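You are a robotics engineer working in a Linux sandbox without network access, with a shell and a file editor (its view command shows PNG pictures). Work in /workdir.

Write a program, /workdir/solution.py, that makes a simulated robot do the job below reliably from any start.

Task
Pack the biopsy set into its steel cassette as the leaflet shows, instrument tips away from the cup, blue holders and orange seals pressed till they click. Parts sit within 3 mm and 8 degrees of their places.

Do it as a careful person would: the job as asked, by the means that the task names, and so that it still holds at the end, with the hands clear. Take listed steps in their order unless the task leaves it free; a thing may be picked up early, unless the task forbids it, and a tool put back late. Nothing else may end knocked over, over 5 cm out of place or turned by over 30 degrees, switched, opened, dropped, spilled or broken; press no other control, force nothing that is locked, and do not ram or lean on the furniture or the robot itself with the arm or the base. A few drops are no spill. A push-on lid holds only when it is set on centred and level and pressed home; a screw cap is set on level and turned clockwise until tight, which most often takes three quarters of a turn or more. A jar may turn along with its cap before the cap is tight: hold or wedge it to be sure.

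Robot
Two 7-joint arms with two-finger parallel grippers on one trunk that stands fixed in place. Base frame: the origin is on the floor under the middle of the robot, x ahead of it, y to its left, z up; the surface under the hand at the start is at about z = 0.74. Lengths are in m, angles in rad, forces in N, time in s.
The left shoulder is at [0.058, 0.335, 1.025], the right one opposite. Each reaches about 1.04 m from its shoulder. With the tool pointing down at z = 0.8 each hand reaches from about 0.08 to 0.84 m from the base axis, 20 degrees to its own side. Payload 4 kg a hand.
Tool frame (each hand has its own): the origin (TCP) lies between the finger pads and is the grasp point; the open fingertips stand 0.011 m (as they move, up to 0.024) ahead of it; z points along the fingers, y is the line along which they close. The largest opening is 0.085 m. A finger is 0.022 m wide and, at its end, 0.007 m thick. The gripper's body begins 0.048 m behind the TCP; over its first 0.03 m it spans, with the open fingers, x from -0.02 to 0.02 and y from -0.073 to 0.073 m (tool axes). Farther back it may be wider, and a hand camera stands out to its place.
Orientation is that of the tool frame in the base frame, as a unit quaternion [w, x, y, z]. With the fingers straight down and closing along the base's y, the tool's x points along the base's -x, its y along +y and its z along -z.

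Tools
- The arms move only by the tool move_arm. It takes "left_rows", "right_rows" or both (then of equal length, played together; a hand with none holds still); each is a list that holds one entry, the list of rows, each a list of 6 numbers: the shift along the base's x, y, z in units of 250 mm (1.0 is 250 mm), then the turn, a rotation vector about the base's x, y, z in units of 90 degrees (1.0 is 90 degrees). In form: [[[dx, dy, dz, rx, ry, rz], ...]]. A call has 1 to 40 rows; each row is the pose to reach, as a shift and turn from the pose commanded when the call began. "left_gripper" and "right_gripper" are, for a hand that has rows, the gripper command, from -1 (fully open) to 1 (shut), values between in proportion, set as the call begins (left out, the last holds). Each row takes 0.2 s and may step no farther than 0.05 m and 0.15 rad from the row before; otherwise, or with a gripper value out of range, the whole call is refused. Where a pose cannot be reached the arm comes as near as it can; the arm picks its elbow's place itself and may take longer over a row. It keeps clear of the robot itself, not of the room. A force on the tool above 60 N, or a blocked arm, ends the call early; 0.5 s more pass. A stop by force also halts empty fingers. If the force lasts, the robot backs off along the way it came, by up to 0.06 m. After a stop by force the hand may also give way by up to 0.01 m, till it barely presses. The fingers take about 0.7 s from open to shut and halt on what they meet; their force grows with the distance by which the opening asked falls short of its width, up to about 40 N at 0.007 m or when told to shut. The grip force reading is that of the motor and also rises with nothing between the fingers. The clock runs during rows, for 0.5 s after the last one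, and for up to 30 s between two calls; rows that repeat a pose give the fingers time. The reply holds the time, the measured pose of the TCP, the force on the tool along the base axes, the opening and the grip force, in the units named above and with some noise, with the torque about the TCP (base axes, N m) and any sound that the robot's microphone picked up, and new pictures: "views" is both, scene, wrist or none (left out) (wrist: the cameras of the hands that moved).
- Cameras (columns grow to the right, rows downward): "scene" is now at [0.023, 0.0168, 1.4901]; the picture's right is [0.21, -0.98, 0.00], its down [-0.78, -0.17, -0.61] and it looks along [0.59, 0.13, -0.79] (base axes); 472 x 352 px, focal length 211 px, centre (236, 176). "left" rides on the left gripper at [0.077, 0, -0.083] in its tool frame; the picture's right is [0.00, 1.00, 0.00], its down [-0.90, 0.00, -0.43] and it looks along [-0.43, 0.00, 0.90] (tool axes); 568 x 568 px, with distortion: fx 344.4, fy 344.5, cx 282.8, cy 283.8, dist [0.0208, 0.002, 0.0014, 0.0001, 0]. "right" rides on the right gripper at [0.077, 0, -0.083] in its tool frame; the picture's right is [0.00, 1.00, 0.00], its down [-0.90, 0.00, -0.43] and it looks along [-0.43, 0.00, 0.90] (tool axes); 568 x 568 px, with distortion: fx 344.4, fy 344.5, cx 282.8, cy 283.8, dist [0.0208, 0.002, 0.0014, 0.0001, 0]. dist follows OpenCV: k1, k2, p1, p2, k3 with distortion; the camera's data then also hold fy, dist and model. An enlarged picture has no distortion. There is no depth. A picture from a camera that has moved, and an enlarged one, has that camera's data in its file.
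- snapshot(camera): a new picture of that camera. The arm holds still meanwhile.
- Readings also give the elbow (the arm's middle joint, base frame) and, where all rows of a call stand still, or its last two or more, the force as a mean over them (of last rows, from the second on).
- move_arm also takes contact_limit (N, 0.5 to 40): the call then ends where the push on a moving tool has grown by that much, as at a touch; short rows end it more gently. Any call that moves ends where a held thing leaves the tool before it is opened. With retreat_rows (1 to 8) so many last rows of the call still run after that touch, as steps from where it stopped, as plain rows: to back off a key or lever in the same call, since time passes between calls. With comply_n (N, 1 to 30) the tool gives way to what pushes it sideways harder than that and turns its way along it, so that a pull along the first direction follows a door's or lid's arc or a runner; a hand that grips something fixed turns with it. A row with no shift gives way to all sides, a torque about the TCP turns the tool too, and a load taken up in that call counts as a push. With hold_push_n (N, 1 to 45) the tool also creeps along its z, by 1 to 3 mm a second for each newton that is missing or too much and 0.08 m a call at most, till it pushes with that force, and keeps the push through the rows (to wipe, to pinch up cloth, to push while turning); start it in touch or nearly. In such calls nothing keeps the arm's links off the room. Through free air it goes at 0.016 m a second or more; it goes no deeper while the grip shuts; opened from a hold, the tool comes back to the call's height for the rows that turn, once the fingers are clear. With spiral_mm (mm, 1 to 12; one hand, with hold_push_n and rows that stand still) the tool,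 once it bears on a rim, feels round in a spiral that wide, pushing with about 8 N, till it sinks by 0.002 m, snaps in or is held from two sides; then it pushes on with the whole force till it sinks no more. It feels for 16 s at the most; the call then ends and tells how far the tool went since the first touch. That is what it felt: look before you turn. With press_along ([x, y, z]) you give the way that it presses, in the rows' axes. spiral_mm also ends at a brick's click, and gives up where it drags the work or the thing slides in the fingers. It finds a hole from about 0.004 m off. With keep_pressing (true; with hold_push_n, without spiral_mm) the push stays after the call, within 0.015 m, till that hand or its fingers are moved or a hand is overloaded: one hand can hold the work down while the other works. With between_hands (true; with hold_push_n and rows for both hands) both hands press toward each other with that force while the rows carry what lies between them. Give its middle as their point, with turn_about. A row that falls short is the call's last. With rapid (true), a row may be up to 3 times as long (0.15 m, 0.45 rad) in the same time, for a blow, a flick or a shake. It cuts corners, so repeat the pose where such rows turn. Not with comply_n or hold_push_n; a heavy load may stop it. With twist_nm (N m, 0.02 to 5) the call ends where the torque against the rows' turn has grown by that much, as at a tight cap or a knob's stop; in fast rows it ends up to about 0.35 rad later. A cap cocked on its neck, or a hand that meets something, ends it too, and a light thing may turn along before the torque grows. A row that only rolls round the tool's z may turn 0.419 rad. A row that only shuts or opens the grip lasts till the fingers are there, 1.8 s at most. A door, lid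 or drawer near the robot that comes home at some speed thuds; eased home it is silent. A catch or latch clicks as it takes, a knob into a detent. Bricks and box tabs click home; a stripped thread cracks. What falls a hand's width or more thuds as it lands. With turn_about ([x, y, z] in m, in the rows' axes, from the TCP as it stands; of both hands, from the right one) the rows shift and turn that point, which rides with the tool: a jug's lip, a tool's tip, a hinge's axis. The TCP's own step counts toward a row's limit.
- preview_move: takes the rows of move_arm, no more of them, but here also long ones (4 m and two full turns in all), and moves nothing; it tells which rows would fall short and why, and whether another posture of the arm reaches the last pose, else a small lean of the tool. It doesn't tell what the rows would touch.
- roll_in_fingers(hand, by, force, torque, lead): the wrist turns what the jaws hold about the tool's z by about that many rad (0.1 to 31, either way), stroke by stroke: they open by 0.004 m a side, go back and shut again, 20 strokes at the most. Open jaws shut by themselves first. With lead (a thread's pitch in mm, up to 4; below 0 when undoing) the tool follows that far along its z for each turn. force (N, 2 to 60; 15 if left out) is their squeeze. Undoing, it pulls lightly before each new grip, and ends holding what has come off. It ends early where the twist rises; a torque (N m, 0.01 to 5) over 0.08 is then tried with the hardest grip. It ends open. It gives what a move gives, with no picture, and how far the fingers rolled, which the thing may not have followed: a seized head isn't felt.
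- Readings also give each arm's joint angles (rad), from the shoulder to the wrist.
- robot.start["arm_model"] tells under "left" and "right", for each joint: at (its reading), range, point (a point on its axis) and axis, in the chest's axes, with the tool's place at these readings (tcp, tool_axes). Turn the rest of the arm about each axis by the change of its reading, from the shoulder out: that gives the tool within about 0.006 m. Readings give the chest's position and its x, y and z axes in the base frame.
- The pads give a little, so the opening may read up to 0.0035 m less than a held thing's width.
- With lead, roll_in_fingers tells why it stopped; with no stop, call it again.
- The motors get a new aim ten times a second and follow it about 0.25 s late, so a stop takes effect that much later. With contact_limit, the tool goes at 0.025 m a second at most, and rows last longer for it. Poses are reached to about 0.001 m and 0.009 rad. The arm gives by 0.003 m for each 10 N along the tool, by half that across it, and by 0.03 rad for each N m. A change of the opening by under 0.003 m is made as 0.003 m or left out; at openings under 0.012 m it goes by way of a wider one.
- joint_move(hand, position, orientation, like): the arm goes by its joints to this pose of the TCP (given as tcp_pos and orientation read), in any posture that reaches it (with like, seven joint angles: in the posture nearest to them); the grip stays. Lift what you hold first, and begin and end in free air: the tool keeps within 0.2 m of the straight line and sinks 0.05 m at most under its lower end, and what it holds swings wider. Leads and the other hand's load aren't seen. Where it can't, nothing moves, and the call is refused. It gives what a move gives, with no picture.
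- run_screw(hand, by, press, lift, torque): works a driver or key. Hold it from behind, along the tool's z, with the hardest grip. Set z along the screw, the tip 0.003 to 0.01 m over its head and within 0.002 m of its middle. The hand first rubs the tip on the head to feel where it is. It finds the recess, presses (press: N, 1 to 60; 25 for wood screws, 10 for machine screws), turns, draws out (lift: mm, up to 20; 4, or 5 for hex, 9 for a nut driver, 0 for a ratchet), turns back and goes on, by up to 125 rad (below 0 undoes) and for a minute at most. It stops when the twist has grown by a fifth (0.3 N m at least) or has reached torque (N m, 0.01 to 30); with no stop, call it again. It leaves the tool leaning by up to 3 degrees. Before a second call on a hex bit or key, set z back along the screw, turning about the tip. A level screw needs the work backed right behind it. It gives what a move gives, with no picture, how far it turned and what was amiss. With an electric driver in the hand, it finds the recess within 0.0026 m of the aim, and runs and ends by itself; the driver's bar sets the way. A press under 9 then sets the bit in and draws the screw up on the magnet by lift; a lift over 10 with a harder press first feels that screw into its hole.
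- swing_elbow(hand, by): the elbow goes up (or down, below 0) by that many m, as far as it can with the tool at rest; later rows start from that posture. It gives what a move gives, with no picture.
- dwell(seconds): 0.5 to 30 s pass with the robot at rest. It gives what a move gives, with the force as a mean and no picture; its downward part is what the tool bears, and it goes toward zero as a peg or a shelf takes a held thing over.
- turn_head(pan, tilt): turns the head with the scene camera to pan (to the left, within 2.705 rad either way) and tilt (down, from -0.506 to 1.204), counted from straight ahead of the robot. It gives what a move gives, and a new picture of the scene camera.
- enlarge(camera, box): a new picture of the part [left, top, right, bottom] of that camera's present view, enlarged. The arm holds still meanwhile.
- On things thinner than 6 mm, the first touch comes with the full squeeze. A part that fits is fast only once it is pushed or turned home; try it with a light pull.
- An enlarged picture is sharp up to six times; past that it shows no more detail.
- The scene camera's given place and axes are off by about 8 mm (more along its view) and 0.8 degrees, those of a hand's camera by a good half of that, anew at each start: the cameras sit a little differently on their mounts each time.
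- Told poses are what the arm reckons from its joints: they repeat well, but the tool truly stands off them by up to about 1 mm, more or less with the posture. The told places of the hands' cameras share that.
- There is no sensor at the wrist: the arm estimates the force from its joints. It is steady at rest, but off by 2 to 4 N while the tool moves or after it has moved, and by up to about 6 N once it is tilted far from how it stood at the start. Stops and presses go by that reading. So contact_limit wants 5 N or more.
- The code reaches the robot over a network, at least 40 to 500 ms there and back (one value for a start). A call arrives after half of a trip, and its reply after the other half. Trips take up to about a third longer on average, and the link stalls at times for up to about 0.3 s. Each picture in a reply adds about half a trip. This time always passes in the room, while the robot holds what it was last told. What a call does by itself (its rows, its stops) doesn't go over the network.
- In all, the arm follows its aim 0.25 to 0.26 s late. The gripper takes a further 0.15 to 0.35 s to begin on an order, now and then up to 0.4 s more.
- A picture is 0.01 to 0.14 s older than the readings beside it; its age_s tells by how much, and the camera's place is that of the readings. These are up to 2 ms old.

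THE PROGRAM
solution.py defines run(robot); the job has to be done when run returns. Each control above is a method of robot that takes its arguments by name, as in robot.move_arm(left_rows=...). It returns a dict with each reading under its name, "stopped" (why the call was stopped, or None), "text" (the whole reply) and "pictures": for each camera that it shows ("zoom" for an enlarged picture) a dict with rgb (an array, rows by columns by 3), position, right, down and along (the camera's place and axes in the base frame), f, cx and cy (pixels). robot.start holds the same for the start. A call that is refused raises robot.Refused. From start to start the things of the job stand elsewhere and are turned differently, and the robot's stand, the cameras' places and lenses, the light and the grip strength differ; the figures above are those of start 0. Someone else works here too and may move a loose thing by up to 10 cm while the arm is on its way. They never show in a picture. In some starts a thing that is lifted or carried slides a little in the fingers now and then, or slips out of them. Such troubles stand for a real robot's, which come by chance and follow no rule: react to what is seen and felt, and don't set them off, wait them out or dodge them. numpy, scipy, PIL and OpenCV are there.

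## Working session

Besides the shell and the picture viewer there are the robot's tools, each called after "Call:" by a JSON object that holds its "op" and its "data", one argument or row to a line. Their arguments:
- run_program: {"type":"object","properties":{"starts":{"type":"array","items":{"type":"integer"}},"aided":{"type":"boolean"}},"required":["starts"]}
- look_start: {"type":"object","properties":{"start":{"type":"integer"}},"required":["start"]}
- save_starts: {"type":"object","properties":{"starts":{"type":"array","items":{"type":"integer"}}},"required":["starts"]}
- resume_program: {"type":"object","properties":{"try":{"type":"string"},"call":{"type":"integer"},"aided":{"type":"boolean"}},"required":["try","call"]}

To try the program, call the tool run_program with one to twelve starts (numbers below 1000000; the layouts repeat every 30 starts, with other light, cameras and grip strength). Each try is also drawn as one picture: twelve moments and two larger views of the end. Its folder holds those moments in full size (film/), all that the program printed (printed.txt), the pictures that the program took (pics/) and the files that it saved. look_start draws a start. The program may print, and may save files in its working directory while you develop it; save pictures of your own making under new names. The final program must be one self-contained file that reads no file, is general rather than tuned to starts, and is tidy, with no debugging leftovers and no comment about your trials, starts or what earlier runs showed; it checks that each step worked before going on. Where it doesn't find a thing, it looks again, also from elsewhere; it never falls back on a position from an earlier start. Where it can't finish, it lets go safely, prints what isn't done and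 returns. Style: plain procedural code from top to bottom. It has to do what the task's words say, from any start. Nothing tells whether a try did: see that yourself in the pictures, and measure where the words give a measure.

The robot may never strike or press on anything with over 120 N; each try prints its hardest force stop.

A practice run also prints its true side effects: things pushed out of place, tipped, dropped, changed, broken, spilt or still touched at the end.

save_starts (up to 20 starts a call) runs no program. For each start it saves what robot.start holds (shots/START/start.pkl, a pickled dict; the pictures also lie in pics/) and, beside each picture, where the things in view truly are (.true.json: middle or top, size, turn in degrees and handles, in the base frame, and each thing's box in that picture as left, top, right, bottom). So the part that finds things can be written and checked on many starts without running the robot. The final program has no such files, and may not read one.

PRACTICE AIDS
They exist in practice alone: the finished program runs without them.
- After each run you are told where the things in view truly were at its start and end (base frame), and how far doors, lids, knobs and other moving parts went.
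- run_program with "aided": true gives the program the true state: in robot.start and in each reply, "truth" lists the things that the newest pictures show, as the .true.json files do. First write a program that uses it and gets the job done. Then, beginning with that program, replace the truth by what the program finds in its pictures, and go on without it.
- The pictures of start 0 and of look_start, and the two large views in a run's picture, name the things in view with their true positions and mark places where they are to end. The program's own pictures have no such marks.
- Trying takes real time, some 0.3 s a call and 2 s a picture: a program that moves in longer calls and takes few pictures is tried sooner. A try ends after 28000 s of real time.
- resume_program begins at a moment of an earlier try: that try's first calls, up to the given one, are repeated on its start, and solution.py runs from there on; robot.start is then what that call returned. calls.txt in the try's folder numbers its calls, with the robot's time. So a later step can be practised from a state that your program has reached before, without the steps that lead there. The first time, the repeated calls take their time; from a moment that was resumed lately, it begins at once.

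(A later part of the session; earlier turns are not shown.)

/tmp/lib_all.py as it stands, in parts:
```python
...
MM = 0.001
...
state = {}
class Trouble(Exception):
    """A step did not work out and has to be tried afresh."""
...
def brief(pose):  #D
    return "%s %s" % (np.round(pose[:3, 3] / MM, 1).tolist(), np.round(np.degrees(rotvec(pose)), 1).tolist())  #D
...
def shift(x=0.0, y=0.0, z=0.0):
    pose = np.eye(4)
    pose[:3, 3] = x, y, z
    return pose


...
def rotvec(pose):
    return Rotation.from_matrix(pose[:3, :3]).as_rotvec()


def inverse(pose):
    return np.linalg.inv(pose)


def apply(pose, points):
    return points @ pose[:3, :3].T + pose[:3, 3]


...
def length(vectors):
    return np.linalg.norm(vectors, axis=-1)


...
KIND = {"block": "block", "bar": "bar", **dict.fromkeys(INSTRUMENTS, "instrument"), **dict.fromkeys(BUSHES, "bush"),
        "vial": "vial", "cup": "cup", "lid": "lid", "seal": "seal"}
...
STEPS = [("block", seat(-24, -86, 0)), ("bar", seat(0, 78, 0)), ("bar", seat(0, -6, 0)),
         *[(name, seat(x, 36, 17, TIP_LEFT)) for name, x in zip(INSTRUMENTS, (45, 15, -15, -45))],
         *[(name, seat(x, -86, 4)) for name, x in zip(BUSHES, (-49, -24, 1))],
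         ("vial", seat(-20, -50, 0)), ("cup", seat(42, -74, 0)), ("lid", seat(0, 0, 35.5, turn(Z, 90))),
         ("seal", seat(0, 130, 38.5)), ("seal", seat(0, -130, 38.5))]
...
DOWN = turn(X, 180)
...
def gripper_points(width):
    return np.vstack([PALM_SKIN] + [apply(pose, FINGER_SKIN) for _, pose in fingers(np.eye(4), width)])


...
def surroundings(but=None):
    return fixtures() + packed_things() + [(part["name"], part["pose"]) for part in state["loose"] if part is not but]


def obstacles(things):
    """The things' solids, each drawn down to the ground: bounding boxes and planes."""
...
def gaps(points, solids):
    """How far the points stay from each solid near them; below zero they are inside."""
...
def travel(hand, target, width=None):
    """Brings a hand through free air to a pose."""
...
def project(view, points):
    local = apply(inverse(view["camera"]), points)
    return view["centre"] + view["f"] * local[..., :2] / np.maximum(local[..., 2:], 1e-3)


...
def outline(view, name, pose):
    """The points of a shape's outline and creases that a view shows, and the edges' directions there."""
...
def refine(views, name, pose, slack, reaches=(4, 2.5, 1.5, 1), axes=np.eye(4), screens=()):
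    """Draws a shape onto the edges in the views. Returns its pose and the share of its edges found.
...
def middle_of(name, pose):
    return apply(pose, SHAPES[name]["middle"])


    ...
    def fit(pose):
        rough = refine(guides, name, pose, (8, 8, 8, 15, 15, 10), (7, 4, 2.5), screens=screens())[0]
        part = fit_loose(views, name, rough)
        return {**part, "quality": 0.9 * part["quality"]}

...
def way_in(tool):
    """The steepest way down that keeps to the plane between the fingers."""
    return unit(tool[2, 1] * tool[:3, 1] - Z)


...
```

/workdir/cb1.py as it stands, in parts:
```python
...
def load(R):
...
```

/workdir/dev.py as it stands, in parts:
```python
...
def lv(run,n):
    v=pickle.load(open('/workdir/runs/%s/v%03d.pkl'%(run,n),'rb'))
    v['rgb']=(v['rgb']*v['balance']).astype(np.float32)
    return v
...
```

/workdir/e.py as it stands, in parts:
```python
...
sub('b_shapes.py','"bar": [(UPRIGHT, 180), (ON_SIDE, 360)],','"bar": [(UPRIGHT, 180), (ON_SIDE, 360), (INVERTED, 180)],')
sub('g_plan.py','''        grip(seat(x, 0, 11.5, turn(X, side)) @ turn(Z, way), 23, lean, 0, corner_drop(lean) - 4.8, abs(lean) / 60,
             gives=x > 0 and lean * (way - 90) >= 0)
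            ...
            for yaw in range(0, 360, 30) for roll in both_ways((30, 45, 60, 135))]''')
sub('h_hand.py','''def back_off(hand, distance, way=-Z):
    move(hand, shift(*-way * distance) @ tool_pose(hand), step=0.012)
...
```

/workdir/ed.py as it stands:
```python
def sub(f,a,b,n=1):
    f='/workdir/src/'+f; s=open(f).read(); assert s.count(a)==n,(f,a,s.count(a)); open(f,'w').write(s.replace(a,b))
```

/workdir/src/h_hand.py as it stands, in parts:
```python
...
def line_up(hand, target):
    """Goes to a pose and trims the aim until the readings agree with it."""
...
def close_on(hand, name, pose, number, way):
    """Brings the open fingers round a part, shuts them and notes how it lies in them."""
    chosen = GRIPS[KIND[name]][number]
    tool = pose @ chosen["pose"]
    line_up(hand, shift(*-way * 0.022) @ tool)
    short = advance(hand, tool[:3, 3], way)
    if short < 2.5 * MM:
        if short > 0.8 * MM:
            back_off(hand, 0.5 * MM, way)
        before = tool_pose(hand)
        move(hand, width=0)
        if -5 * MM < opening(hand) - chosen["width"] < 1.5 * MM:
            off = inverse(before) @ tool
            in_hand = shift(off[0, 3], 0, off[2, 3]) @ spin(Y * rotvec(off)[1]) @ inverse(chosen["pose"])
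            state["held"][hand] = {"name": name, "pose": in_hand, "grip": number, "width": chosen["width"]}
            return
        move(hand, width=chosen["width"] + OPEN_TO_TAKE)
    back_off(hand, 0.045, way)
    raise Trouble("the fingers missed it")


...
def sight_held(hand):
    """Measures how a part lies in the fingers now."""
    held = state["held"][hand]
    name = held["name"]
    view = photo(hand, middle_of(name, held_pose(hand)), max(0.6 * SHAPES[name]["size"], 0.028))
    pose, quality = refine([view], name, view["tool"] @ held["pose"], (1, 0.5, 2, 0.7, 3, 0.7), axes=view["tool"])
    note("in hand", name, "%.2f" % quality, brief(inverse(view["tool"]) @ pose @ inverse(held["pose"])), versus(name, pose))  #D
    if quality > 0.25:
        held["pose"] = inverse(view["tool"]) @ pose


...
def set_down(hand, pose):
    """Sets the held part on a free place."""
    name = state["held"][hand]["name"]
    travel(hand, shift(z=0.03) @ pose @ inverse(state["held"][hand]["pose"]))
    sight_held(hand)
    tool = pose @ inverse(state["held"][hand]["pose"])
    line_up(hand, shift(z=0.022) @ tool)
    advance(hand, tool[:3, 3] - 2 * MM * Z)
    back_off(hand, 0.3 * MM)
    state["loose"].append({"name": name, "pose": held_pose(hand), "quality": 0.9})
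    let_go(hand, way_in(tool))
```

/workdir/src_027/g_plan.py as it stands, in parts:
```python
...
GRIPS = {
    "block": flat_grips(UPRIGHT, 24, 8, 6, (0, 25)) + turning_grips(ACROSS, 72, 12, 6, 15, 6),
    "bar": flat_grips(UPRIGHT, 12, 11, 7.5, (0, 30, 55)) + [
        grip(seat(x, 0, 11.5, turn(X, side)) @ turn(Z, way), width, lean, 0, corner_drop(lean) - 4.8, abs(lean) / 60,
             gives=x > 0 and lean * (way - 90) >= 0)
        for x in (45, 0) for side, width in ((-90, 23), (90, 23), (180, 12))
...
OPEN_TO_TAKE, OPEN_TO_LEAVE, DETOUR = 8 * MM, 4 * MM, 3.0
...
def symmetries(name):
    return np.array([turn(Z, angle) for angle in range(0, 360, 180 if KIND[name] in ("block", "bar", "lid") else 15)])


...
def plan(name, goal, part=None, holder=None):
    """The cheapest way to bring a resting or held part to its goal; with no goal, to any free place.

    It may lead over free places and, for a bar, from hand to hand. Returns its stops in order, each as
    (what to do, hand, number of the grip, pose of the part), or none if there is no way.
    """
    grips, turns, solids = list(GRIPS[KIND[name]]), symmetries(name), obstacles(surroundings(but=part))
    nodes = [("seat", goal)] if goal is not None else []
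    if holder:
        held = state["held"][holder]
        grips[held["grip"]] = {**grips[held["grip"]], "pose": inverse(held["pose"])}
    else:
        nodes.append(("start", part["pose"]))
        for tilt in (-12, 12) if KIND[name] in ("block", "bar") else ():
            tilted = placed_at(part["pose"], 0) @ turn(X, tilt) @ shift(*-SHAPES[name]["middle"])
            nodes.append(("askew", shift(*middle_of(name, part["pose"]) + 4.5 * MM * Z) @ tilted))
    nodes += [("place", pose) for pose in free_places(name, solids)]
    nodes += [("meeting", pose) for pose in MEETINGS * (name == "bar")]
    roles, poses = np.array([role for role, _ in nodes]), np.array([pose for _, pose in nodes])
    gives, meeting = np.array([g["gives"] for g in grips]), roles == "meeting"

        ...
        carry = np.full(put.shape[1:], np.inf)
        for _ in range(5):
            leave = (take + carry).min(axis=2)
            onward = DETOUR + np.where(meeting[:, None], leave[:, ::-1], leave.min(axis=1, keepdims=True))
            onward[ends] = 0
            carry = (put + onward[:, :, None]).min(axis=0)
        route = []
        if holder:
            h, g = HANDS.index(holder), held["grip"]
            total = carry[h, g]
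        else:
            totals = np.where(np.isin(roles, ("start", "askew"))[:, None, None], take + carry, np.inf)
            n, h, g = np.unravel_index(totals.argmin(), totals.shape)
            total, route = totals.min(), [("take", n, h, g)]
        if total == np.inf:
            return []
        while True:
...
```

```bash
cd /workdir && cat > ov2.py <<'E'
from dev import *
# ov2.py cols size run:n ... overlay of the held part as believed
cols=int(sys.argv[1]);sz=int(sys.argv[2]);ims=[]
for k in sys.argv[3:]:
    run,n=k.split(':'); run=run.replace('_','_start'); n=int(n)
    v=lv(run,n); state.update(v['state']); hand,held=list(state['held'].items())[0]
    tool=v['tool'] if hand==v['hand'] else lv(run,n-1)['tool']
    a=np.clip(v['rgb']*1.3,0,255).astype(np.uint8)[:,:,::-1].copy(); s=sz/len(a); a=cv2.resize(a,(sz,sz),interpolation=cv2.INTER_AREA)
    for p in project(v,outline(v,held['name'],tool@held['pose'])[0])*s: cv2.circle(a,tuple(p.round().astype(int)),1,(0,0,255),-1)
    cv2.putText(a,k,(3,14),0,0.5,(0,255,255),2); ims.append(a)
while len(ims)%cols: ims.append(np.zeros((sz,sz,3),np.uint8))
cv2.imwrite('m.png',np.vstack([np.hstack(ims[i:i+cols]) for i in range(0,len(ims),cols)]))
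E
python3 ov2.py 3 460 029_137:34 023_63:36 023_11:41 029_137:35 023_63:37 023_11:42
```

```text
(no output)
```

View /workdir/m.png

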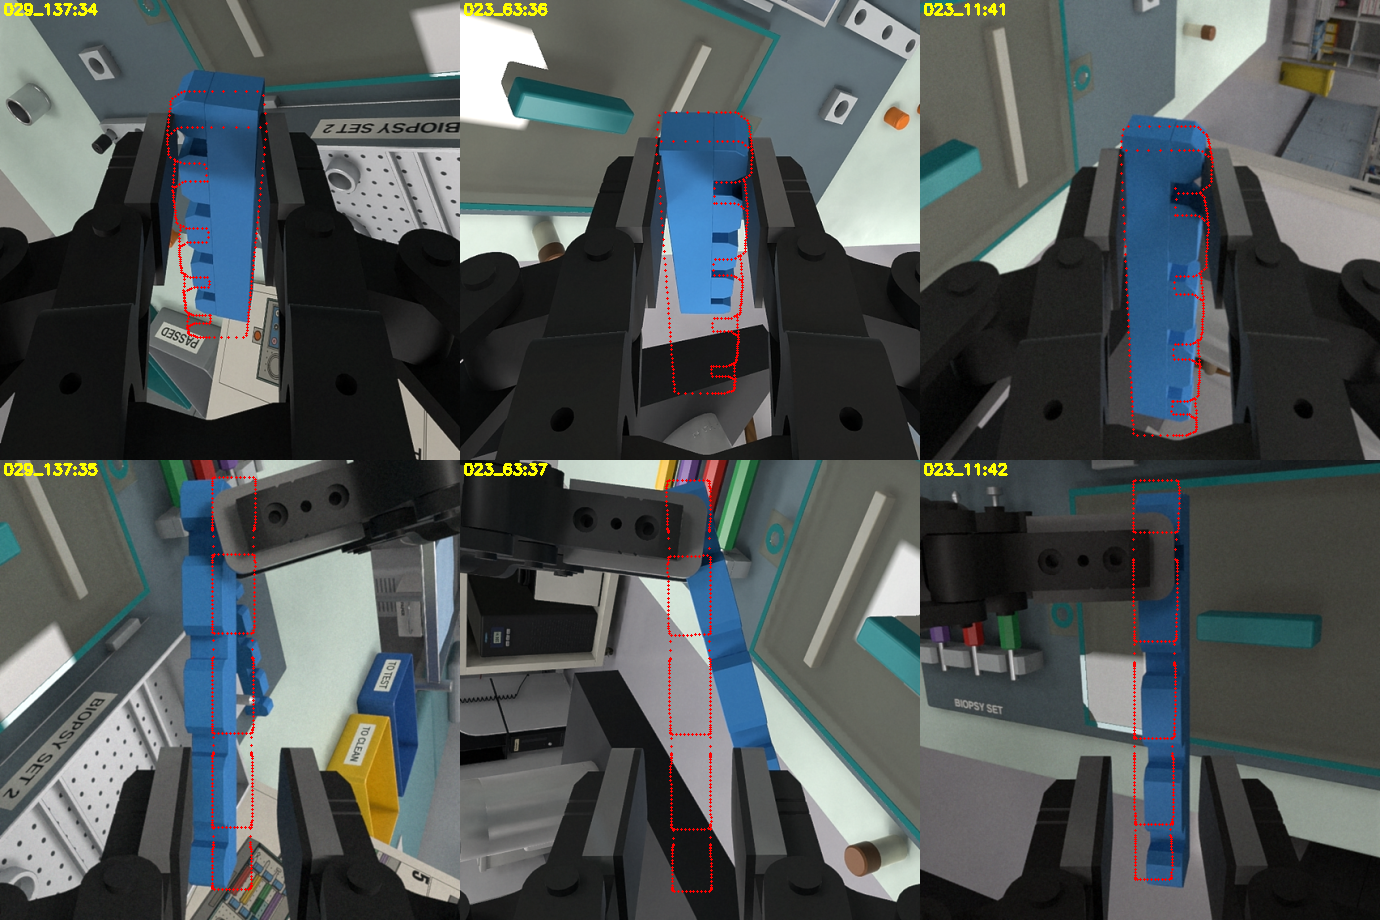

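```bash
cd /workdir && cat > sl3.py <<'E'
import os
os.environ['OMP_NUM_THREADS']='1'; os.environ['OPENBLAS_NUM_THREADS']='1'
from dev import *
from multiprocessing import Pool
cv2.setNumThreads(1)
cases=pickle.load(open('/tmp/sl.pkl','rb'))
def work(c):
    R,n,name,q,e,inj=c
    v=lv(R,n); state.update(v['state']); held=state['held'][v['hand']]
    p0=v['tool']@held['pose']; out={}
    for tag,way in (('z',v['tool'][:3,2]),('g',way_in(v['tool']))):
        for s in (0,4,8,12):
            p,q=refine([v],name,shift(*way*s*MM)@p0,(1,0.5,2,0.7,3,0.7),axes=v['tool'])
            out[tag,s]=(q,length(middle_of(name,p)-middle_of(name,p0))/MM)
    return c,out
with Pool(2) as P: res=P.map(work,cases,8)
pickle.dump(res,open('/tmp/sl3.pkl','wb'))
E
time python3 sl3.py; cat > sl4.py <<'E'
import pickle,numpy as np
res=pickle.load(open('/tmp/sl3.pkl','rb'))
err=np.array([np.linalg.norm(c[4]) for c,o in res]); q0=np.array([o['z',0][0] for c,o in res])
for tag in 'zg':
    gain=np.array([max(o[tag,s][0] for s in (4,8,12)) for c,o in res])/q0
    for t in (1.1,1.15,1.2,1.3):
        f=(gain>t)|(q0<0.33)
        print(tag,t,'false',(f&(err<2.5)).sum(),'/',(err<2.5).sum(),'mid',(f&(err>=2.5)&(err<4)).sum(),'/',((err>=2.5)&(err<4)).sum(),'hit',(f&(err>=4)).sum(),'/',(err>=4).sum())
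f=(gain>1.15)|(q0<0.33)
for (c,o),e,g,x in zip(res,err,gain,f):
    if (x and e<2.5) or (not x and e>4): print(c[:4],'err %.1f gain %.2f moved %.1f'%(e,g,o['z',0][1]),[(round(o['g',s][0],2),round(o['g',s][1])) for s in (4,8,12)])
E
python3 sl4.py | sed 's/np.float64//g'
```

```text
z 1.1 false 36 / 1123 mid 14 / 48 hit 43 / 47
z 1.15 false 24 / 1123 mid 9 / 48 hit 43 / 47
z 1.2 false 13 / 1123 mid 7 / 48 hit 42 / 47
z 1.3 false 6 / 1123 mid 6 / 48 hit 38 / 47
g 1.1 false 47 / 1123 mid 12 / 48 hit 42 / 47
g 1.15 false 26 / 1123 mid 10 / 48 hit 42 / 47
g 1.2 false 14 / 1123 mid 6 / 48 hit 42 / 47
g 1.3 false 6 / 1123 mid 5 / 48 hit 39 / 47
('022_start13', 129, 'seal', 0.77) err 6.6 gain 1.04 moved 2.3 [((0.79), 4), ((0.78), 6), ((0.58), 11)]
('022_start15', 61, 'yellow obturator', 0.54) err 1.9 gain 1.17 moved 1.2 [((0.56), 3), ((0.66), 9), ((0.62), 11)]
('022_start15', 89, 'pink bush', 0.51) err 0.8 gain 1.28 moved 1.1 [((0.58), 4), ((0.66), 6), ((0.44), 10)]
('022_start15', 127, 'seal', 0.74) err 5.6 gain 1.03 moved 2.0 [((0.77), 4), ((0.74), 7), ((0.51), 12)]
('022_start18', 25, 'block', 0.66) err 1.6 gain 1.18 moved 2.7 [((0.79), 4), ((0.74), 6), ((0.49), 11)]
('022_start18', 65, 'yellow obturator', 0.41) err 1.4 gain 1.65 moved 1.0 [((0.7), 5), ((0.63), 7), ((0.58), 11)]
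('022_start18', 72, 'red probe', 0.35) err 0.6 gain 1.41 moved 0.6 [((0.38), 5), ((0.52), 9), ((0.53), 13)]
('023_start11', 34, 'bar', 0.5) err 1.6 gain 1.33 moved 2.1 [((0.66), 3), ((0.41), 8), ((0.36), 11)]
('023_start11', 87, 'black bush', 0.4) err 4.5 gain 1.06 moved 1.4 [((0.43), 4), ((0.34), 8), ((0.37), 12)]
('023_start40', 36, 'bar', 0.58) err 2.2 gain 1.18 moved 0.4 [((0.64), 5), ((0.68), 7), ((0.57), 11)]
('023_start41', 43, 'bar', 0.7) err 1.8 gain 1.19 moved 1.8 [((0.83), 4), ((0.69), 7), ((0.63), 10)]
('023_start42', 62, 'yellow obturator', 0.53) err 1.5 gain 1.33 moved 1.2 [((0.7), 4), ((0.59), 7), ((0.48), 11)]
('023_start45', 142, 'seal', 0.81) err 2.1 gain 1.16 moved 2.5 [((0.94), 6), ((0.9), 7), ((0.56), 12)]
('023_start48', 78, 'red probe', 0.49) err 2.5 gain 1.24 moved 0.7 [((0.51), 5), ((0.61), 8), ((0.58), 11)]
('024_start40', 36, 'bar', 0.57) err 1.7 gain 1.15 moved 1.7 [((0.62), 4), ((0.66), 8), ((0.62), 11)]
('024_start45', 98, 'pink bush', 0.76) err 1.1 gain 1.23 moved 1.9 [((0.93), 6), ((0.88), 9), ((0.8), 13)]
('024_start72', 36, 'bar', 0.63) err 0.4 gain 1.18 moved 1.0 [((0.69), 4), ((0.74), 8), ((0.63), 11)]
('024_start74', 119, 'cup', 0.51) err 2.3 gain 1.28 moved 1.4 [((0.73), 3), ((0.54), 7), ((0.47), 10)]
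('025_start75', 228, 'cup', 0.68) err 0.6 gain 1.24 moved 0.4 [((0.78), 2), ((0.41), 6), ((0.29), 11)]
('025_start77', 51, 'bar', 0.72) err 1.6 gain 1.17 moved 2.4 [((0.84), 4), ((0.79), 5), ((0.55), 11)]
('025_start79', 104, 'black bush', 0.71) err 1.8 gain 1.24 moved 2.3 [((0.88), 5), ((0.89), 6), ((0.48), 13)]
('025_start94', 515, 'cup', 0.5) err 1.1 gain 1.16 moved 1.0 [((0.49), 3), ((0.38), 7), ((0.36), 12)]
('026_start105', 94, 'pink bush', 0.63) err 0.5 gain 1.16 moved 1.1 [((0.73), 4), ((0.7), 6), ((0.45), 11)]
('026_start105', 111, 'vial', 0.5) err 1.2 gain 1.20 moved 0.3 [((0.49), 3), ((0.53), 9), ((0.6), 12)]
('026_start108', 32, 'block', 0.52) err 2.4 gain 1.38 moved 1.0 [((0.73), 4), ((0.71), 5), ((0.32), 12)]
('026_start108', 50, 'bar', 0.67) err 1.7 gain 1.17 moved 0.8 [((0.79), 4), ((0.72), 6), ((0.51), 12)]
('026_start98', 36, 'bar', 0.61) err 1.4 gain 1.18 moved 0.5 [((0.72), 4), ((0.72), 7), ((0.61), 12)]
('026_start99', 119, 'cup', 0.55) err 4.5 gain 0.82 moved 0.2 [((0.45), 4), ((0.43), 7), ((0.44), 12)]
('027_start109', 70, 'yellow obturator', 0.68) err 4.1 gain 1.05 moved 1.9 [((0.71), 4), ((0.64), 7), ((0.56), 11)]
('027_start120', 127, 'vial', 0.64) err 2.0 gain 1.24 moved 0.2 [((0.79), 2), ((0.63), 8), ((0.61), 11)]
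('027_start121', 67, 'yellow obturator', 0.5) err 0.4 gain 1.40 moved 1.7 [((0.65), 4), ((0.7), 9), ((0.68), 11)]
real	1m15.980s
user	2m25.245s
sys	0m2.584s
```

```bash
cd /workdir && python3 - <<'E'
from ed import sub
sub('h_hand.py','''    """Measures how a part lies in the fingers now."""''','''    """Measures how a part lies in the fingers now. One that has slid far is better gripped anew."""''')
sub('h_hand.py','''    pose, quality = refine([view], name, view["tool"] @ held["pose"], (1, 0.5, 2, 0.7, 3, 0.7), axes=view["tool"])
''','''    fits = [refine([view], name, view["tool"] @ shift(z=slide * MM) @ held["pose"], (1, 0.5, 2, 0.7, 3, 0.7),
                   axes=view["tool"]) for slide in (0, 4, 8, 12)]
    pose, quality = fits[0]
''')
sub('h_hand.py','''    if quality > 0.25:
        held["pose"]''','''    if quality < 0.8 * max(0.4, *(fit[1] for fit in fits)) and len(state["doubts"]) < 2:
        state["doubts"].append((hand, held["grip"]))
        raise Trouble("it has slid in the fingers")
    if quality > 0.25:
        held["pose"]''')
sub('h_hand.py','''    name = state["held"][hand]["name"]
    travel(hand, shift(z=0.03) @ pose @ inverse(state["held"][hand]["pose"]))
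    sight_held(hand)
    tool = pose @ inverse(state["held"][hand]["pose"])
    line_up(hand, shift(z=0.022) @ tool)
''','''    name, tool = state["held"][hand]["name"], pose @ inverse(state["held"][hand]["pose"])
    travel(hand, shift(z=0.04) @ tool)
    line_up(hand, shift(z=0.03) @ tool)
''')
sub('g_plan.py','''    if holder:
        held = state["held"][holder]
        grips[held["grip"]] = {**grips[held["grip"]], "pose": inverse(held["pose"])}
    else:
        nodes.append''','''    if not holder:
        nodes.append''')
sub('g_plan.py','list(GRIPS[KIND[name]])','GRIPS[KIND[name]]')
sub('g_plan.py','HANDS.index(holder), held["grip"]','HANDS.index(holder), state["held"][holder]["grip"]')
E
cat > pl4.py <<'E'
from dev import *
import dev
def why(name,pose,g,spare,part):
    ch=GRIPS[KIND[name]][g]
    for s in symmetries(name):
        tool=pose@s@ch['pose']
        if tool[2,2]>-0.85: continue
        pts=apply(tool,gripper_points(ch['width']+spare))
        print('   g',g,np.round(np.degrees(rotvec(tool@DOWN))),[(t[0],round(float(gaps(pts,obstacles([t])).min()/MM),1)) for t in surroundings(but=part) if gaps(pts,obstacles([t])).min()<3*MM])
v=lv('029_start137',34); state.update(v['state']); plan('bar',None,None,'left')
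v=lv('029_start137',33); state.update(v['state']); state['doubts']=[]
part=state['loose'][0]; print(part['name']); st=plan('bar',state['cassette']@STEPS[1][1],part); why('bar',part['pose'],58,OPEN_TO_TAKE,part)
for R,name in (('029_start133','purple gauge'),('029_start138','green tamper')):
    n=len(glob.glob('runs/%s/v*.pkl'%R)); v=lv(R,n); state.update(v['state'])
    part=[p for p in state['loose'] if p['name']==name][0]; print(brief(inverse(state['cassette'])@part['pose']))
    for spare in (OPEN_TO_TAKE,OPEN_TO_LEAVE,OPEN_TO_LEAVE/2): why(name,part['pose'],17,spare,part)
E
python3 pl4.py
```

```text
plan bar 1.13 13 | place left g58 1.1 [618, 401, 767, -6, 15, 45]
bar
plan bar 22.23 546 | take left g58 18.2 [686, 230, 780, 18, 9, -51] | meeting left g58 0.6 [456, 26, 904, -10, 45, 148] | take right g7 0.4 [490, -30, 898, -2, -84, 139] | seat right g7 0.0 [607, 79, 788, 0, -16, 0]
   g 58 [  7.  15. -53.] [('board', 1.3), ('leaflet', -0.9), ('bar', -0.2)]
[44.9, 32.7, 16.1] [-69.8, 67.2, 68.6]
   g 17 [ -6. -20.  90.] [('walls', 2.4), ('green tamper', -3.2)]
   g 17 [ 5. -8. 90.] [('walls', 0.7), ('green tamper', -1.4)]
   g 17 [17.  3. 89.] [('walls', -1.4), ('green tamper', 2.9)]
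   g 17 [29. 15. 86.] [('walls', -1.3)]
   g 17 [ -6. -20.  90.] [('green tamper', -1.2)]
   g 17 [ 5. -8. 90.] [('walls', 2.7), ('green tamper', 0.5)]
   g 17 [17.  3. 89.] [('walls', -1.5)]
   g 17 [29. 15. 86.] [('walls', -1.5)]
   g 17 [ -6. -20.  90.] [('green tamper', -0.2)]
   g 17 [ 5. -8. 90.] [('green tamper', 1.5)]
   g 17 [17.  3. 89.] [('walls', -1.5)]
   g 17 [29. 15. 86.] [('walls', -1.3)]
[15.4, 32.2, 16.7] [-71.2, 65.8, 66.0]
   g 17 [ -9. -22.  90.] [('yellow obturator', -3.0)]
   g 17 [  3. -10.  90.] [('purple gauge', 0.1), ('yellow obturator', -1.2)]
   g 17 [15.  2. 89.] [('purple gauge', -2.4), ('yellow obturator', 2.6)]
   g 17 [26. 14. 86.] [('walls', -0.7), ('purple gauge', -5.1)]
   g 17 [ -9. -22.  90.] [('yellow obturator', -1.1)]
   g 17 [  3. -10.  90.] [('purple gauge', 1.6), ('yellow obturator', 0.8)]
   g 17 [15.  2. 89.] [('purple gauge', -0.4)]
   g 17 [26. 14. 86.] [('walls', 0.1), ('purple gauge', -3.1)]
   g 17 [ -9. -22.  90.] [('yellow obturator', -0.1)]
   g 17 [  3. -10.  90.] [('purple gauge', 2.3), ('yellow obturator', 1.8)]
   g 17 [15.  2. 89.] [('purple gauge', 0.6)]
   g 17 [26. 14. 86.] [('walls', 0.4), ('purple gauge', -2.2)]
```

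```bash
cd /workdir && ls && cat build.sh && wc -l src/* && cat src/g_plan.py
```

```text
__pycache__
ask1.py
ast1.py
audit.py
ax1.py
ax2.py
ax3.py
bu1.py
bu2.py
bu3.py
bu4.py
bu5.py
bu6.py
build.sh
cal1.py
cal2.py
cal3.py
cal4.py
cal5.py
cam1.py
cam2.py
cas6.pkl
cb1.py
cb2.py
chk1.py
chk2.py
cup1.py
cup2.py
cup3.py
cup4.py
cup5.py
d1.py
det1.py
dev.py
e.py
ed.py
emp.py
er1.py
ev.sh
ex1.py
ex2.py
ex3.py
final_candidate.py
fit1.py
fix10.py
gr1.py
gr2.py
hs.py
ih.py
ih1.py
ih2.py
inj.py
leaf1.py
leaf2.py
leaf3.py
lf1.py
lf2.py
lf3.py
lf4.py
lg.sh
lib0.py
lk1.py
ls1.py
m.png
m1.png
m2.png
mc.py
meas1.py
meas2.py
meas3.py
meas4.py
meas5.py
mont.py
mv.py
off.py
ov.py
ov2.py
ph1.py
pics
pl4.py
plan1.py
plan2.py
plan3.py
qd.py
rank.py
reg.py
reg2.py
runs
rv.py
sc1.py
set1.py
shots
sl1.py
sl2.py
sl3.py
sl4.py
slide1.py
sm.py
solution.py
src
src_022
src_023
src_024
src_025
src_026
src_027
st1.py
st2.py
start0
stk.py
tab.py
tab2.py
tr.py
tune.py
tune2.py
us1.py
vm.py
vv.py
wb.py
wr.py
#!/bin/bash
cd /workdir
if [ "$1" = "-f" ]; then cat src/[a-s]_*.py src/z_run.py | grep -v '#D$' > solution.py
else cat src/[a-s]_*.py src/${1:-z_run.py} > solution.py; fi
python3 -m py_compile solution.py && wc -l solution.py
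  105 src/a_base.py
  142 src/b_shapes.py
  258 src/c_arm.py
  211 src/d_cam.py
  302 src/e_see.py
  170 src/f_find.py
  186 src/g_plan.py
  133 src/h_hand.py
  214 src/i_pack.py
   86 src/t_axial.py
   36 src/t_capture.py
   84 src/t_drop.py
   64 src/z_run.py
 1991 total
# ---------------------------------------------------------------- choosing grips

FLAT_LEANS = (0, 8, 16, 24, 32, 40)
ROUND_LEANS = (0, 8, 16, 24, 32, 38, 52, 70, 90, 110, 128, 142)


def grip(frame, width, lean, x, z, cost=0.0, gives=False):
    """The tool in a part's frame: fingertips at (x, z) of a frame, closing along its y and leaning about it."""
    pose = frame @ shift(x * MM, 0, z * MM) @ turn(Y, -lean) @ DOWN @ shift(z=-fingertip(width * MM))
    return {"pose": pose, "width": width * MM, "cost": cost, "gives": gives}


def corner_drop(lean):
    """How far the corner of a leaning fingertip lies under its middle (mm)."""
    return 11 * abs(np.sin(np.radians(lean)))


def both_ways(leans):
    return sorted({sign * lean for lean in leans for sign in (-1, 1)})


def awkward(lean):
    """A slight lean that lifts the camera shows best where a held part is."""
    return min(((lean - 14) / 30) ** 2, 1.5)


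def flat_grips(frame, width, bottom, rim, places=(0,)):
    return [grip(frame, width, lean, x, max(bottom, rim + 2 + corner_drop(lean)), awkward(lean) + x / 18)
            for x in places for lean in both_ways(FLAT_LEANS)]


def turning_grips(frame, width, radius, bottom, top, rim):
    """Grips from all round a section; the steep ones clear the seat's rim, the others the ground when it lies."""
    grips = []
    for lean in both_ways(ROUND_LEANS):
        x = -np.sign(lean) * max(corner_drop(90 - lean) + 1.5 - radius, -4)
        if abs(lean) <= 32:
            x, z = 0, max(bottom, rim + 2 + corner_drop(lean))
        elif abs(lean) <= 52:
            z = max(bottom, 2 + corner_drop(lean))
        else:
            z = min((bottom + top) / 2, top - 2 - corner_drop(lean) if abs(lean) >= 128 else top)
        grips.append(grip(frame, width, lean, x, z, awkward(lean)))
    return grips


def round_grips(radius, bottom, top, rim):
    """The same for a round part; hard by something, it can also be taken off centre or by its two ends."""
    off_centre = [grip(UPRIGHT, 2 * radius, 0, x, top - 7, 2.5) for x in (-7, 7)]
    ends = [grip(seat(0, 0, top / 2, ON_SIDE), top, 0, x, -3.5, 1.5) for x in (-6, 0, 6)]
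    return turning_grips(UPRIGHT, 2 * radius, radius, bottom, top, rim) + off_centre + ends


ACROSS = turn(Z, 90)
GRIPS = {
    "block": flat_grips(UPRIGHT, 24, 8, 6, (0, 25)) + turning_grips(ACROSS, 72, 12, 6, 15, 6),
    "bar": flat_grips(UPRIGHT, 12, 11, 7.5, (0, 30, 55)) + [
        grip(seat(x, 0, 11.5, turn(X, side)) @ turn(Z, way), width, lean, 0, corner_drop(lean) - 4.8, abs(lean) / 60,
             gives=x > 0 and lean * (way - 90) >= 0)
        for x in (45, 0) for side, width in ((-90, 23), (90, 23), (180, 12))
        for way in (0, 180) for lean in both_ways(FLAT_LEANS)],
    "instrument": [grip(LYING @ turn(Z, way), 14, lean, x, corner_drop(lean) / 2 - 3.5, awkward(lean) + abs(x) / 12)
                   for x in (0, -20, 20) for way in (0, 180) for lean in both_ways(FLAT_LEANS)],
    "bush": round_grips(6.5, 17, 29, 11),
    "vial": round_grips(8, 21, 32, 10),
    "cup": round_grips(18, 12, 28, 7),
    "seal": round_grips(9, 5.5, 17, 1.5),
    "lid": flat_grips(UPRIGHT, 14, 8, 4.5) + flat_grips(ACROSS, 60, 8, 4.5),
}
OPEN_TO_TAKE, OPEN_TO_LEAVE, DETOUR = 8 * MM, 4 * MM, 3.0
MEETINGS = [shift(0.5, 0, 0.88) @ turn(Z, yaw) @ turn(X, roll)
            for yaw in range(0, 360, 30) for roll in both_ways((30, 45, 60, 135))]


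def symmetries(name):
    return np.array([turn(Z, angle) for angle in range(0, 360, 180 if KIND[name] in ("block", "bar", "lid") else 15)])


def free_places(name, solids):
    """Poses on free, even ground in which a part can be set down to be gripped anew."""
    halo = np.array([turn(Z, angle)[:3, 0] * 0.018 for angle in range(0, 360, 45)])
    offsets = sorted(itertools.product(np.arange(-2, 3) * 0.02, repeat=2), key=length)
    places = []
    for x, y in ((-0.12, -0.21), (0.08, -0.21), (0.08, 0.21), (-0.05, -0.36), (0.05, 0.36)):
        for rest, period in RESTS[KIND[name]][:2]:
            for yaw, (dx, dy) in itertools.product(range(0, period, 45), offsets):
                if places and places[-1][0] == (x, y, period, yaw):
                    continue
                pose = stood(name, turn(Z, yaw) @ rest, apply(state["board"], np.array([x + dx, y + dy, 0])))
                points = (apply(pose, SHAPES[name]["edges"][::9, 0])[:, None] + halo).reshape(-1, 3)
                ground = [ground_at(points[i]) for i in (*points.argmin(axis=0), *points.argmax(axis=0))]
                points[:, 2] = ground[0] + 2 * MM
                if np.ptp(ground) == 0 and gaps(points, solids).min() > MM:
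                    places.append(((x, y, period, yaw), pose))
    return [pose for _, pose in places]


def crowding(tool, width, solids):
    """A cost for how near the gripper comes to things; inf where it would run into one."""
    gap = gaps(apply(tool, gripper_points(width)), solids) / MM
    return np.inf if gap.min() < -1.2 else np.sum(2 * np.maximum(1 - gap / 4, 0) ** 2 + 10 * np.maximum(0.2 - gap, 0))


def hands_clash(giver, giver_width, taker, taker_width):
    giving = apply(giver, gripper_points(giver_width + OPEN_TO_TAKE))
    taking = apply(taker, gripper_points(taker_width + OPEN_TO_TAKE))
    return cKDTree(giving).query(taking, distance_upper_bound=0.012)[0].min() < np.inf


def plan(name, goal, part=None, holder=None):
    """The cheapest way to bring a resting or held part to its goal; with no goal, to any free place.

    It may lead over free places and, for a bar, from hand to hand. Returns its stops in order, each as
    (what to do, hand, number of the grip, pose of the part), or none if there is no way.
    """
    grips, turns, solids = GRIPS[KIND[name]], symmetries(name), obstacles(surroundings(but=part))
    nodes = [("seat", goal)] if goal is not None else []
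    if not holder:
        nodes.append(("start", part["pose"]))
        for tilt in (-12, 12) if KIND[name] in ("block", "bar") else ():
            tilted = placed_at(part["pose"], 0) @ turn(X, tilt) @ shift(*-SHAPES[name]["middle"])
            nodes.append(("askew", shift(*middle_of(name, part["pose"]) + 4.5 * MM * Z) @ tilted))
    nodes += [("place", pose) for pose in free_places(name, solids)]
    nodes += [("meeting", pose) for pose in MEETINGS * (name == "bar")]
    roles, poses = np.array([role for role, _ in nodes]), np.array([pose for _, pose in nodes])
    gives, meeting = np.array([g["gives"] for g in grips]), roles == "meeting"

    # The tables run over node, hand, grip and symmetry.
    tools = poses[:, None, None] @ turns[None, None] @ np.array([g["pose"] for g in grips])[None, :, None]
    cost = np.stack([postures(hand, tools.reshape(-1, 4, 4))[1].reshape(tools.shape[:3]) for hand in HANDS], axis=1)
    cost += np.array([g["cost"] for g in grips])[:, None] + DETOUR * (roles == "askew")[:, None, None, None]
    for hand, number in state["doubts"]:
        cost[:, HANDS.index(hand), number] += 1
    lowest = (tools[..., 2, :3] @ SHAPES["palm"]["corners"].T).min(axis=-1) + tools[..., 2, 3]
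    cost += np.where((lowest < state["board"][2, 3] + 10 * MM) | (tools[..., 2, 2] > -0.3), np.inf, 0)[:, None]
    for h, hand in enumerate(HANDS):
        cost[meeting, h] += np.where(-tools[meeting][..., 1, 2] * SIDE[hand] > 0.3, 0, np.inf)
    cost[np.ix_(meeting, [0, 1], gives, [1])] = np.inf
    cannot_put = np.where(np.isin(roles, ("start", "askew"))[:, None] | np.outer(meeting, ~gives), np.inf, 0)[:, None]
    cannot_take = np.where((roles == "seat")[:, None] | np.outer(meeting, gives), np.inf, 0)[:, None]
    ends, checked = roles == ("place" if goal is None else "seat"), set()

    while True:
        put, take = cost.min(axis=3) + cannot_put, cost.min(axis=3) + cannot_take
        carry = np.full(put.shape[1:], np.inf)
        for _ in range(5):
            leave = (take + carry).min(axis=2)
            onward = DETOUR + np.where(meeting[:, None], leave[:, ::-1], leave.min(axis=1, keepdims=True))
            onward[ends] = 0
            carry = (put + onward[:, :, None]).min(axis=0)
        route = []
        if holder:
            h, g = HANDS.index(holder), state["held"][holder]["grip"]
            total = carry[h, g]
        else:
            totals = np.where(np.isin(roles, ("start", "askew"))[:, None, None], take + carry, np.inf)
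            n, h, g = np.unravel_index(totals.argmin(), totals.shape)
            total, route = totals.min(), [("take", n, h, g)]
        if total == np.inf:
            return []
        while True:
            n = (put[:, h, g] + onward[:, h]).argmin()
            route.append((roles[n], n, h, g))
            if ends[n]:
                break
            options = take[n] + carry + np.where(meeting[n] & (np.arange(2) == h), np.inf, 0)[:, None]
            h, g = np.unravel_index(options.argmin(), options.shape)
            route.append(("take", n, h, g))
        stops, settled = [], True
        for i, (action, n, h, g) in enumerate(route):
            s = cost[n, h, g].argmin()
            stops.append((action, HANDS[h], g, poses[n] @ turns[s]))
            if (n, g, s) not in checked:
                checked.add((n, g, s))
                spare = OPEN_TO_LEAVE / 2 if action == "seat" else OPEN_TO_TAKE
                cost[n, :, g, s] += crowding(tools[n, g, s], grips[g]["width"] + spare, solids)
                settled = False
            if action == "take" and meeting[n]:
                giving = grips[route[i - 1][3]]
                if hands_clash(poses[n] @ giving["pose"], giving["width"], tools[n, g, s], grips[g]["width"]):
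                    cost[meeting, :, g, s], settled = np.inf, False
        if settled:
            note("plan", name, "%.2f" % total, len(checked), *["| %s %s g%d %.1f %s" % (a, hand, g, cost[r[1], r[2], g].min(), np.round(np.r_[(pose @ grips[g]["pose"])[:3, 3] / MM, np.degrees(rotvec(pose @ grips[g]["pose"] @ DOWN))]).astype(int).tolist()) for (a, hand, g, pose), r in zip(stops, route)])  #D
            return stops
```

```bash
cd /workdir && cat src/h_hand.py
```

```text
# ---------------------------------------------------------------- handling parts

def line_up(hand, target):
    """Goes to a pose and trims the aim until the readings agree with it."""
    aim = target
    for _ in range(4):
        if not move(hand, aim, rest=2):
            raise Trouble("stopped while lining up")
        miss, tilt = (target - tool_pose(hand))[:3, 3], rotvec(target @ inverse(tool_pose(hand)))
        if length(miss[:2]) < 0.35 * MM and abs(miss[2]) < 1.2 * MM and length(tilt) < 0.006:
            return
        aim = placed_at(spin(0.6 * tilt) @ aim, aim[:3, 3] + 0.6 * miss)


def way_in(tool):
    """The steepest way down that keeps to the plane between the fingers."""
    return unit(tool[2, 1] * tool[:3, 1] - Z)


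def advance(hand, point, way=-Z):
    """Feels its way along a direction to the level of a point. Returns how far short of it the tool stays."""
    def short():
        return (point - tool_pose(hand)[:3, 3]) @ way

    move(hand, shift(*way * short()) @ state["aim"][hand], step=3 * MM, rest=1, contact_limit=6)
    return short()


def back_off(hand, distance, way=-Z):
    """Takes the load off the arm where it stands, so that the fingers drag nothing aside, and withdraws."""
    here = tool_pose(hand)
    move(hand, here, here, shift(*-way * distance) @ here, step=0.012)
    if distance > 0.02:
        state["aim"][hand] = tool_pose(hand)


def last_look(hand, name, pose, slack, axes=np.eye(4)):
    """Fits a part once more, as the hand that is about to take it sees it."""
    view = photo(hand, middle_of(name, pose), max(0.6 * SHAPES[name]["size"], 0.035))
    seen, quality = refine_closely([view], name, pose, slack, axes=axes, screens=screens())
    match = colour_match(view, name, seen)
    note("last look", name, "%.2f %.2f" % (quality, match), brief(placed_at(seen @ inverse(pose), middle_of(name, seen) - middle_of(name, pose))), versus(name, seen))  #D
    if quality < 0.25 or match < 0.1:
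        raise Trouble("it is no longer there")
    return seen


def close_on(hand, name, pose, number, way):
    """Brings the open fingers round a part, shuts them and notes how it lies in them."""
    chosen = GRIPS[KIND[name]][number]
    tool = pose @ chosen["pose"]
    line_up(hand, shift(*-way * 0.022) @ tool)
    short = advance(hand, tool[:3, 3], way)
    if short < 2.5 * MM:
        if short > 0.8 * MM:
            back_off(hand, 0.5 * MM, way)
        before = tool_pose(hand)
        move(hand, width=0)
        if -5 * MM < opening(hand) - chosen["width"] < 1.5 * MM:
            off = inverse(before) @ tool
            in_hand = shift(off[0, 3], 0, off[2, 3]) @ spin(Y * rotvec(off)[1]) @ inverse(chosen["pose"])
            state["held"][hand] = {"name": name, "pose": in_hand, "grip": number, "width": chosen["width"]}
            return
        move(hand, width=chosen["width"] + OPEN_TO_TAKE)
    back_off(hand, 0.045, way)
    raise Trouble("the fingers missed it")


def pick(hand, part, pose, number):
    """Picks a resting part up; pose is the part's as the grip was planned for it."""
    name, chosen = part["name"], GRIPS[KIND[part["name"]]][number]
    park(other(hand))
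    state["doubts"].append((hand, number))
    way = way_in(pose @ chosen["pose"])
    travel(hand, shift(*-way * 0.045) @ pose @ chosen["pose"], width=chosen["width"] + OPEN_TO_TAKE)
    seen = last_look(hand, name, part["pose"], (1.5, 1.5, 0.3, 0.3, 0.3, 1.5))
    close_on(hand, name, seen @ inverse(part["pose"]) @ pose, number, way)
    state["doubts"].pop()
    forget(part)
    move(hand, shift(z=0.03) @ state["aim"][hand], step=0.01)


def sight_held(hand):
    """Measures how a part lies in the fingers now. One that has slid far is better gripped anew."""
    held = state["held"][hand]
    name = held["name"]
    view = photo(hand, middle_of(name, held_pose(hand)), max(0.6 * SHAPES[name]["size"], 0.028))
    fits = [refine([view], name, view["tool"] @ shift(z=slide * MM) @ held["pose"], (1, 0.5, 2, 0.7, 3, 0.7),
                   axes=view["tool"]) for slide in (0, 4, 8, 12)]
    pose, quality = fits[0]
    note("in hand", name, "%.2f" % quality, brief(inverse(view["tool"]) @ pose @ inverse(held["pose"])), versus(name, pose))  #D
    if quality < 0.8 * max(0.4, *(fit[1] for fit in fits)) and len(state["doubts"]) < 2:
        state["doubts"].append((hand, held["grip"]))
        raise Trouble("it has slid in the fingers")
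    if quality > 0.25:
        held["pose"] = inverse(view["tool"]) @ pose


def let_go(hand, way):
    held = state["held"].pop(hand, {"width": opening(hand)})
    move(hand, width=held["width"] + OPEN_TO_LEAVE)
    if state["reply"][hand + "_grasp_force"] > 10:
        move(hand, width=opening(hand) + OPEN_TO_LEAVE)
    back_off(hand, 0.045, way)


def hand_over(giver, pose, number, taken_as):
    """Holds a part out in a pose and takes it with the other hand."""
    taker, name = other(giver), state["held"][giver]["name"]
    chosen = GRIPS[KIND[name]][number]
    park(taker)
    travel(giver, pose @ inverse(state["held"][giver]["pose"]))
    sight_held(giver)
    tool = held_pose(giver) @ inverse(pose) @ taken_as @ chosen["pose"]
    way = tool[:3, 2]
    travel(taker, shift(*-way * 0.05) @ tool, width=chosen["width"] + OPEN_TO_TAKE)
    seen = last_look(taker, name, tool @ inverse(chosen["pose"]), (1.2, 1.2, 1.2, 0.7, 0.7, 0.7))
    close_on(taker, name, seen, number, way)
    let_go(giver, tool_pose(giver)[:3, 2])
    park(giver)


def set_down(hand, pose):
    """Sets the held part on a free place."""
    name, tool = state["held"][hand]["name"], pose @ inverse(state["held"][hand]["pose"])
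    travel(hand, shift(z=0.04) @ tool)
    line_up(hand, shift(z=0.03) @ tool)
    advance(hand, tool[:3, 3] - 2 * MM * Z)
    back_off(hand, 0.3 * MM)
    state["loose"].append({"name": name, "pose": held_pose(hand), "quality": 0.9})
    let_go(hand, way_in(tool))
```

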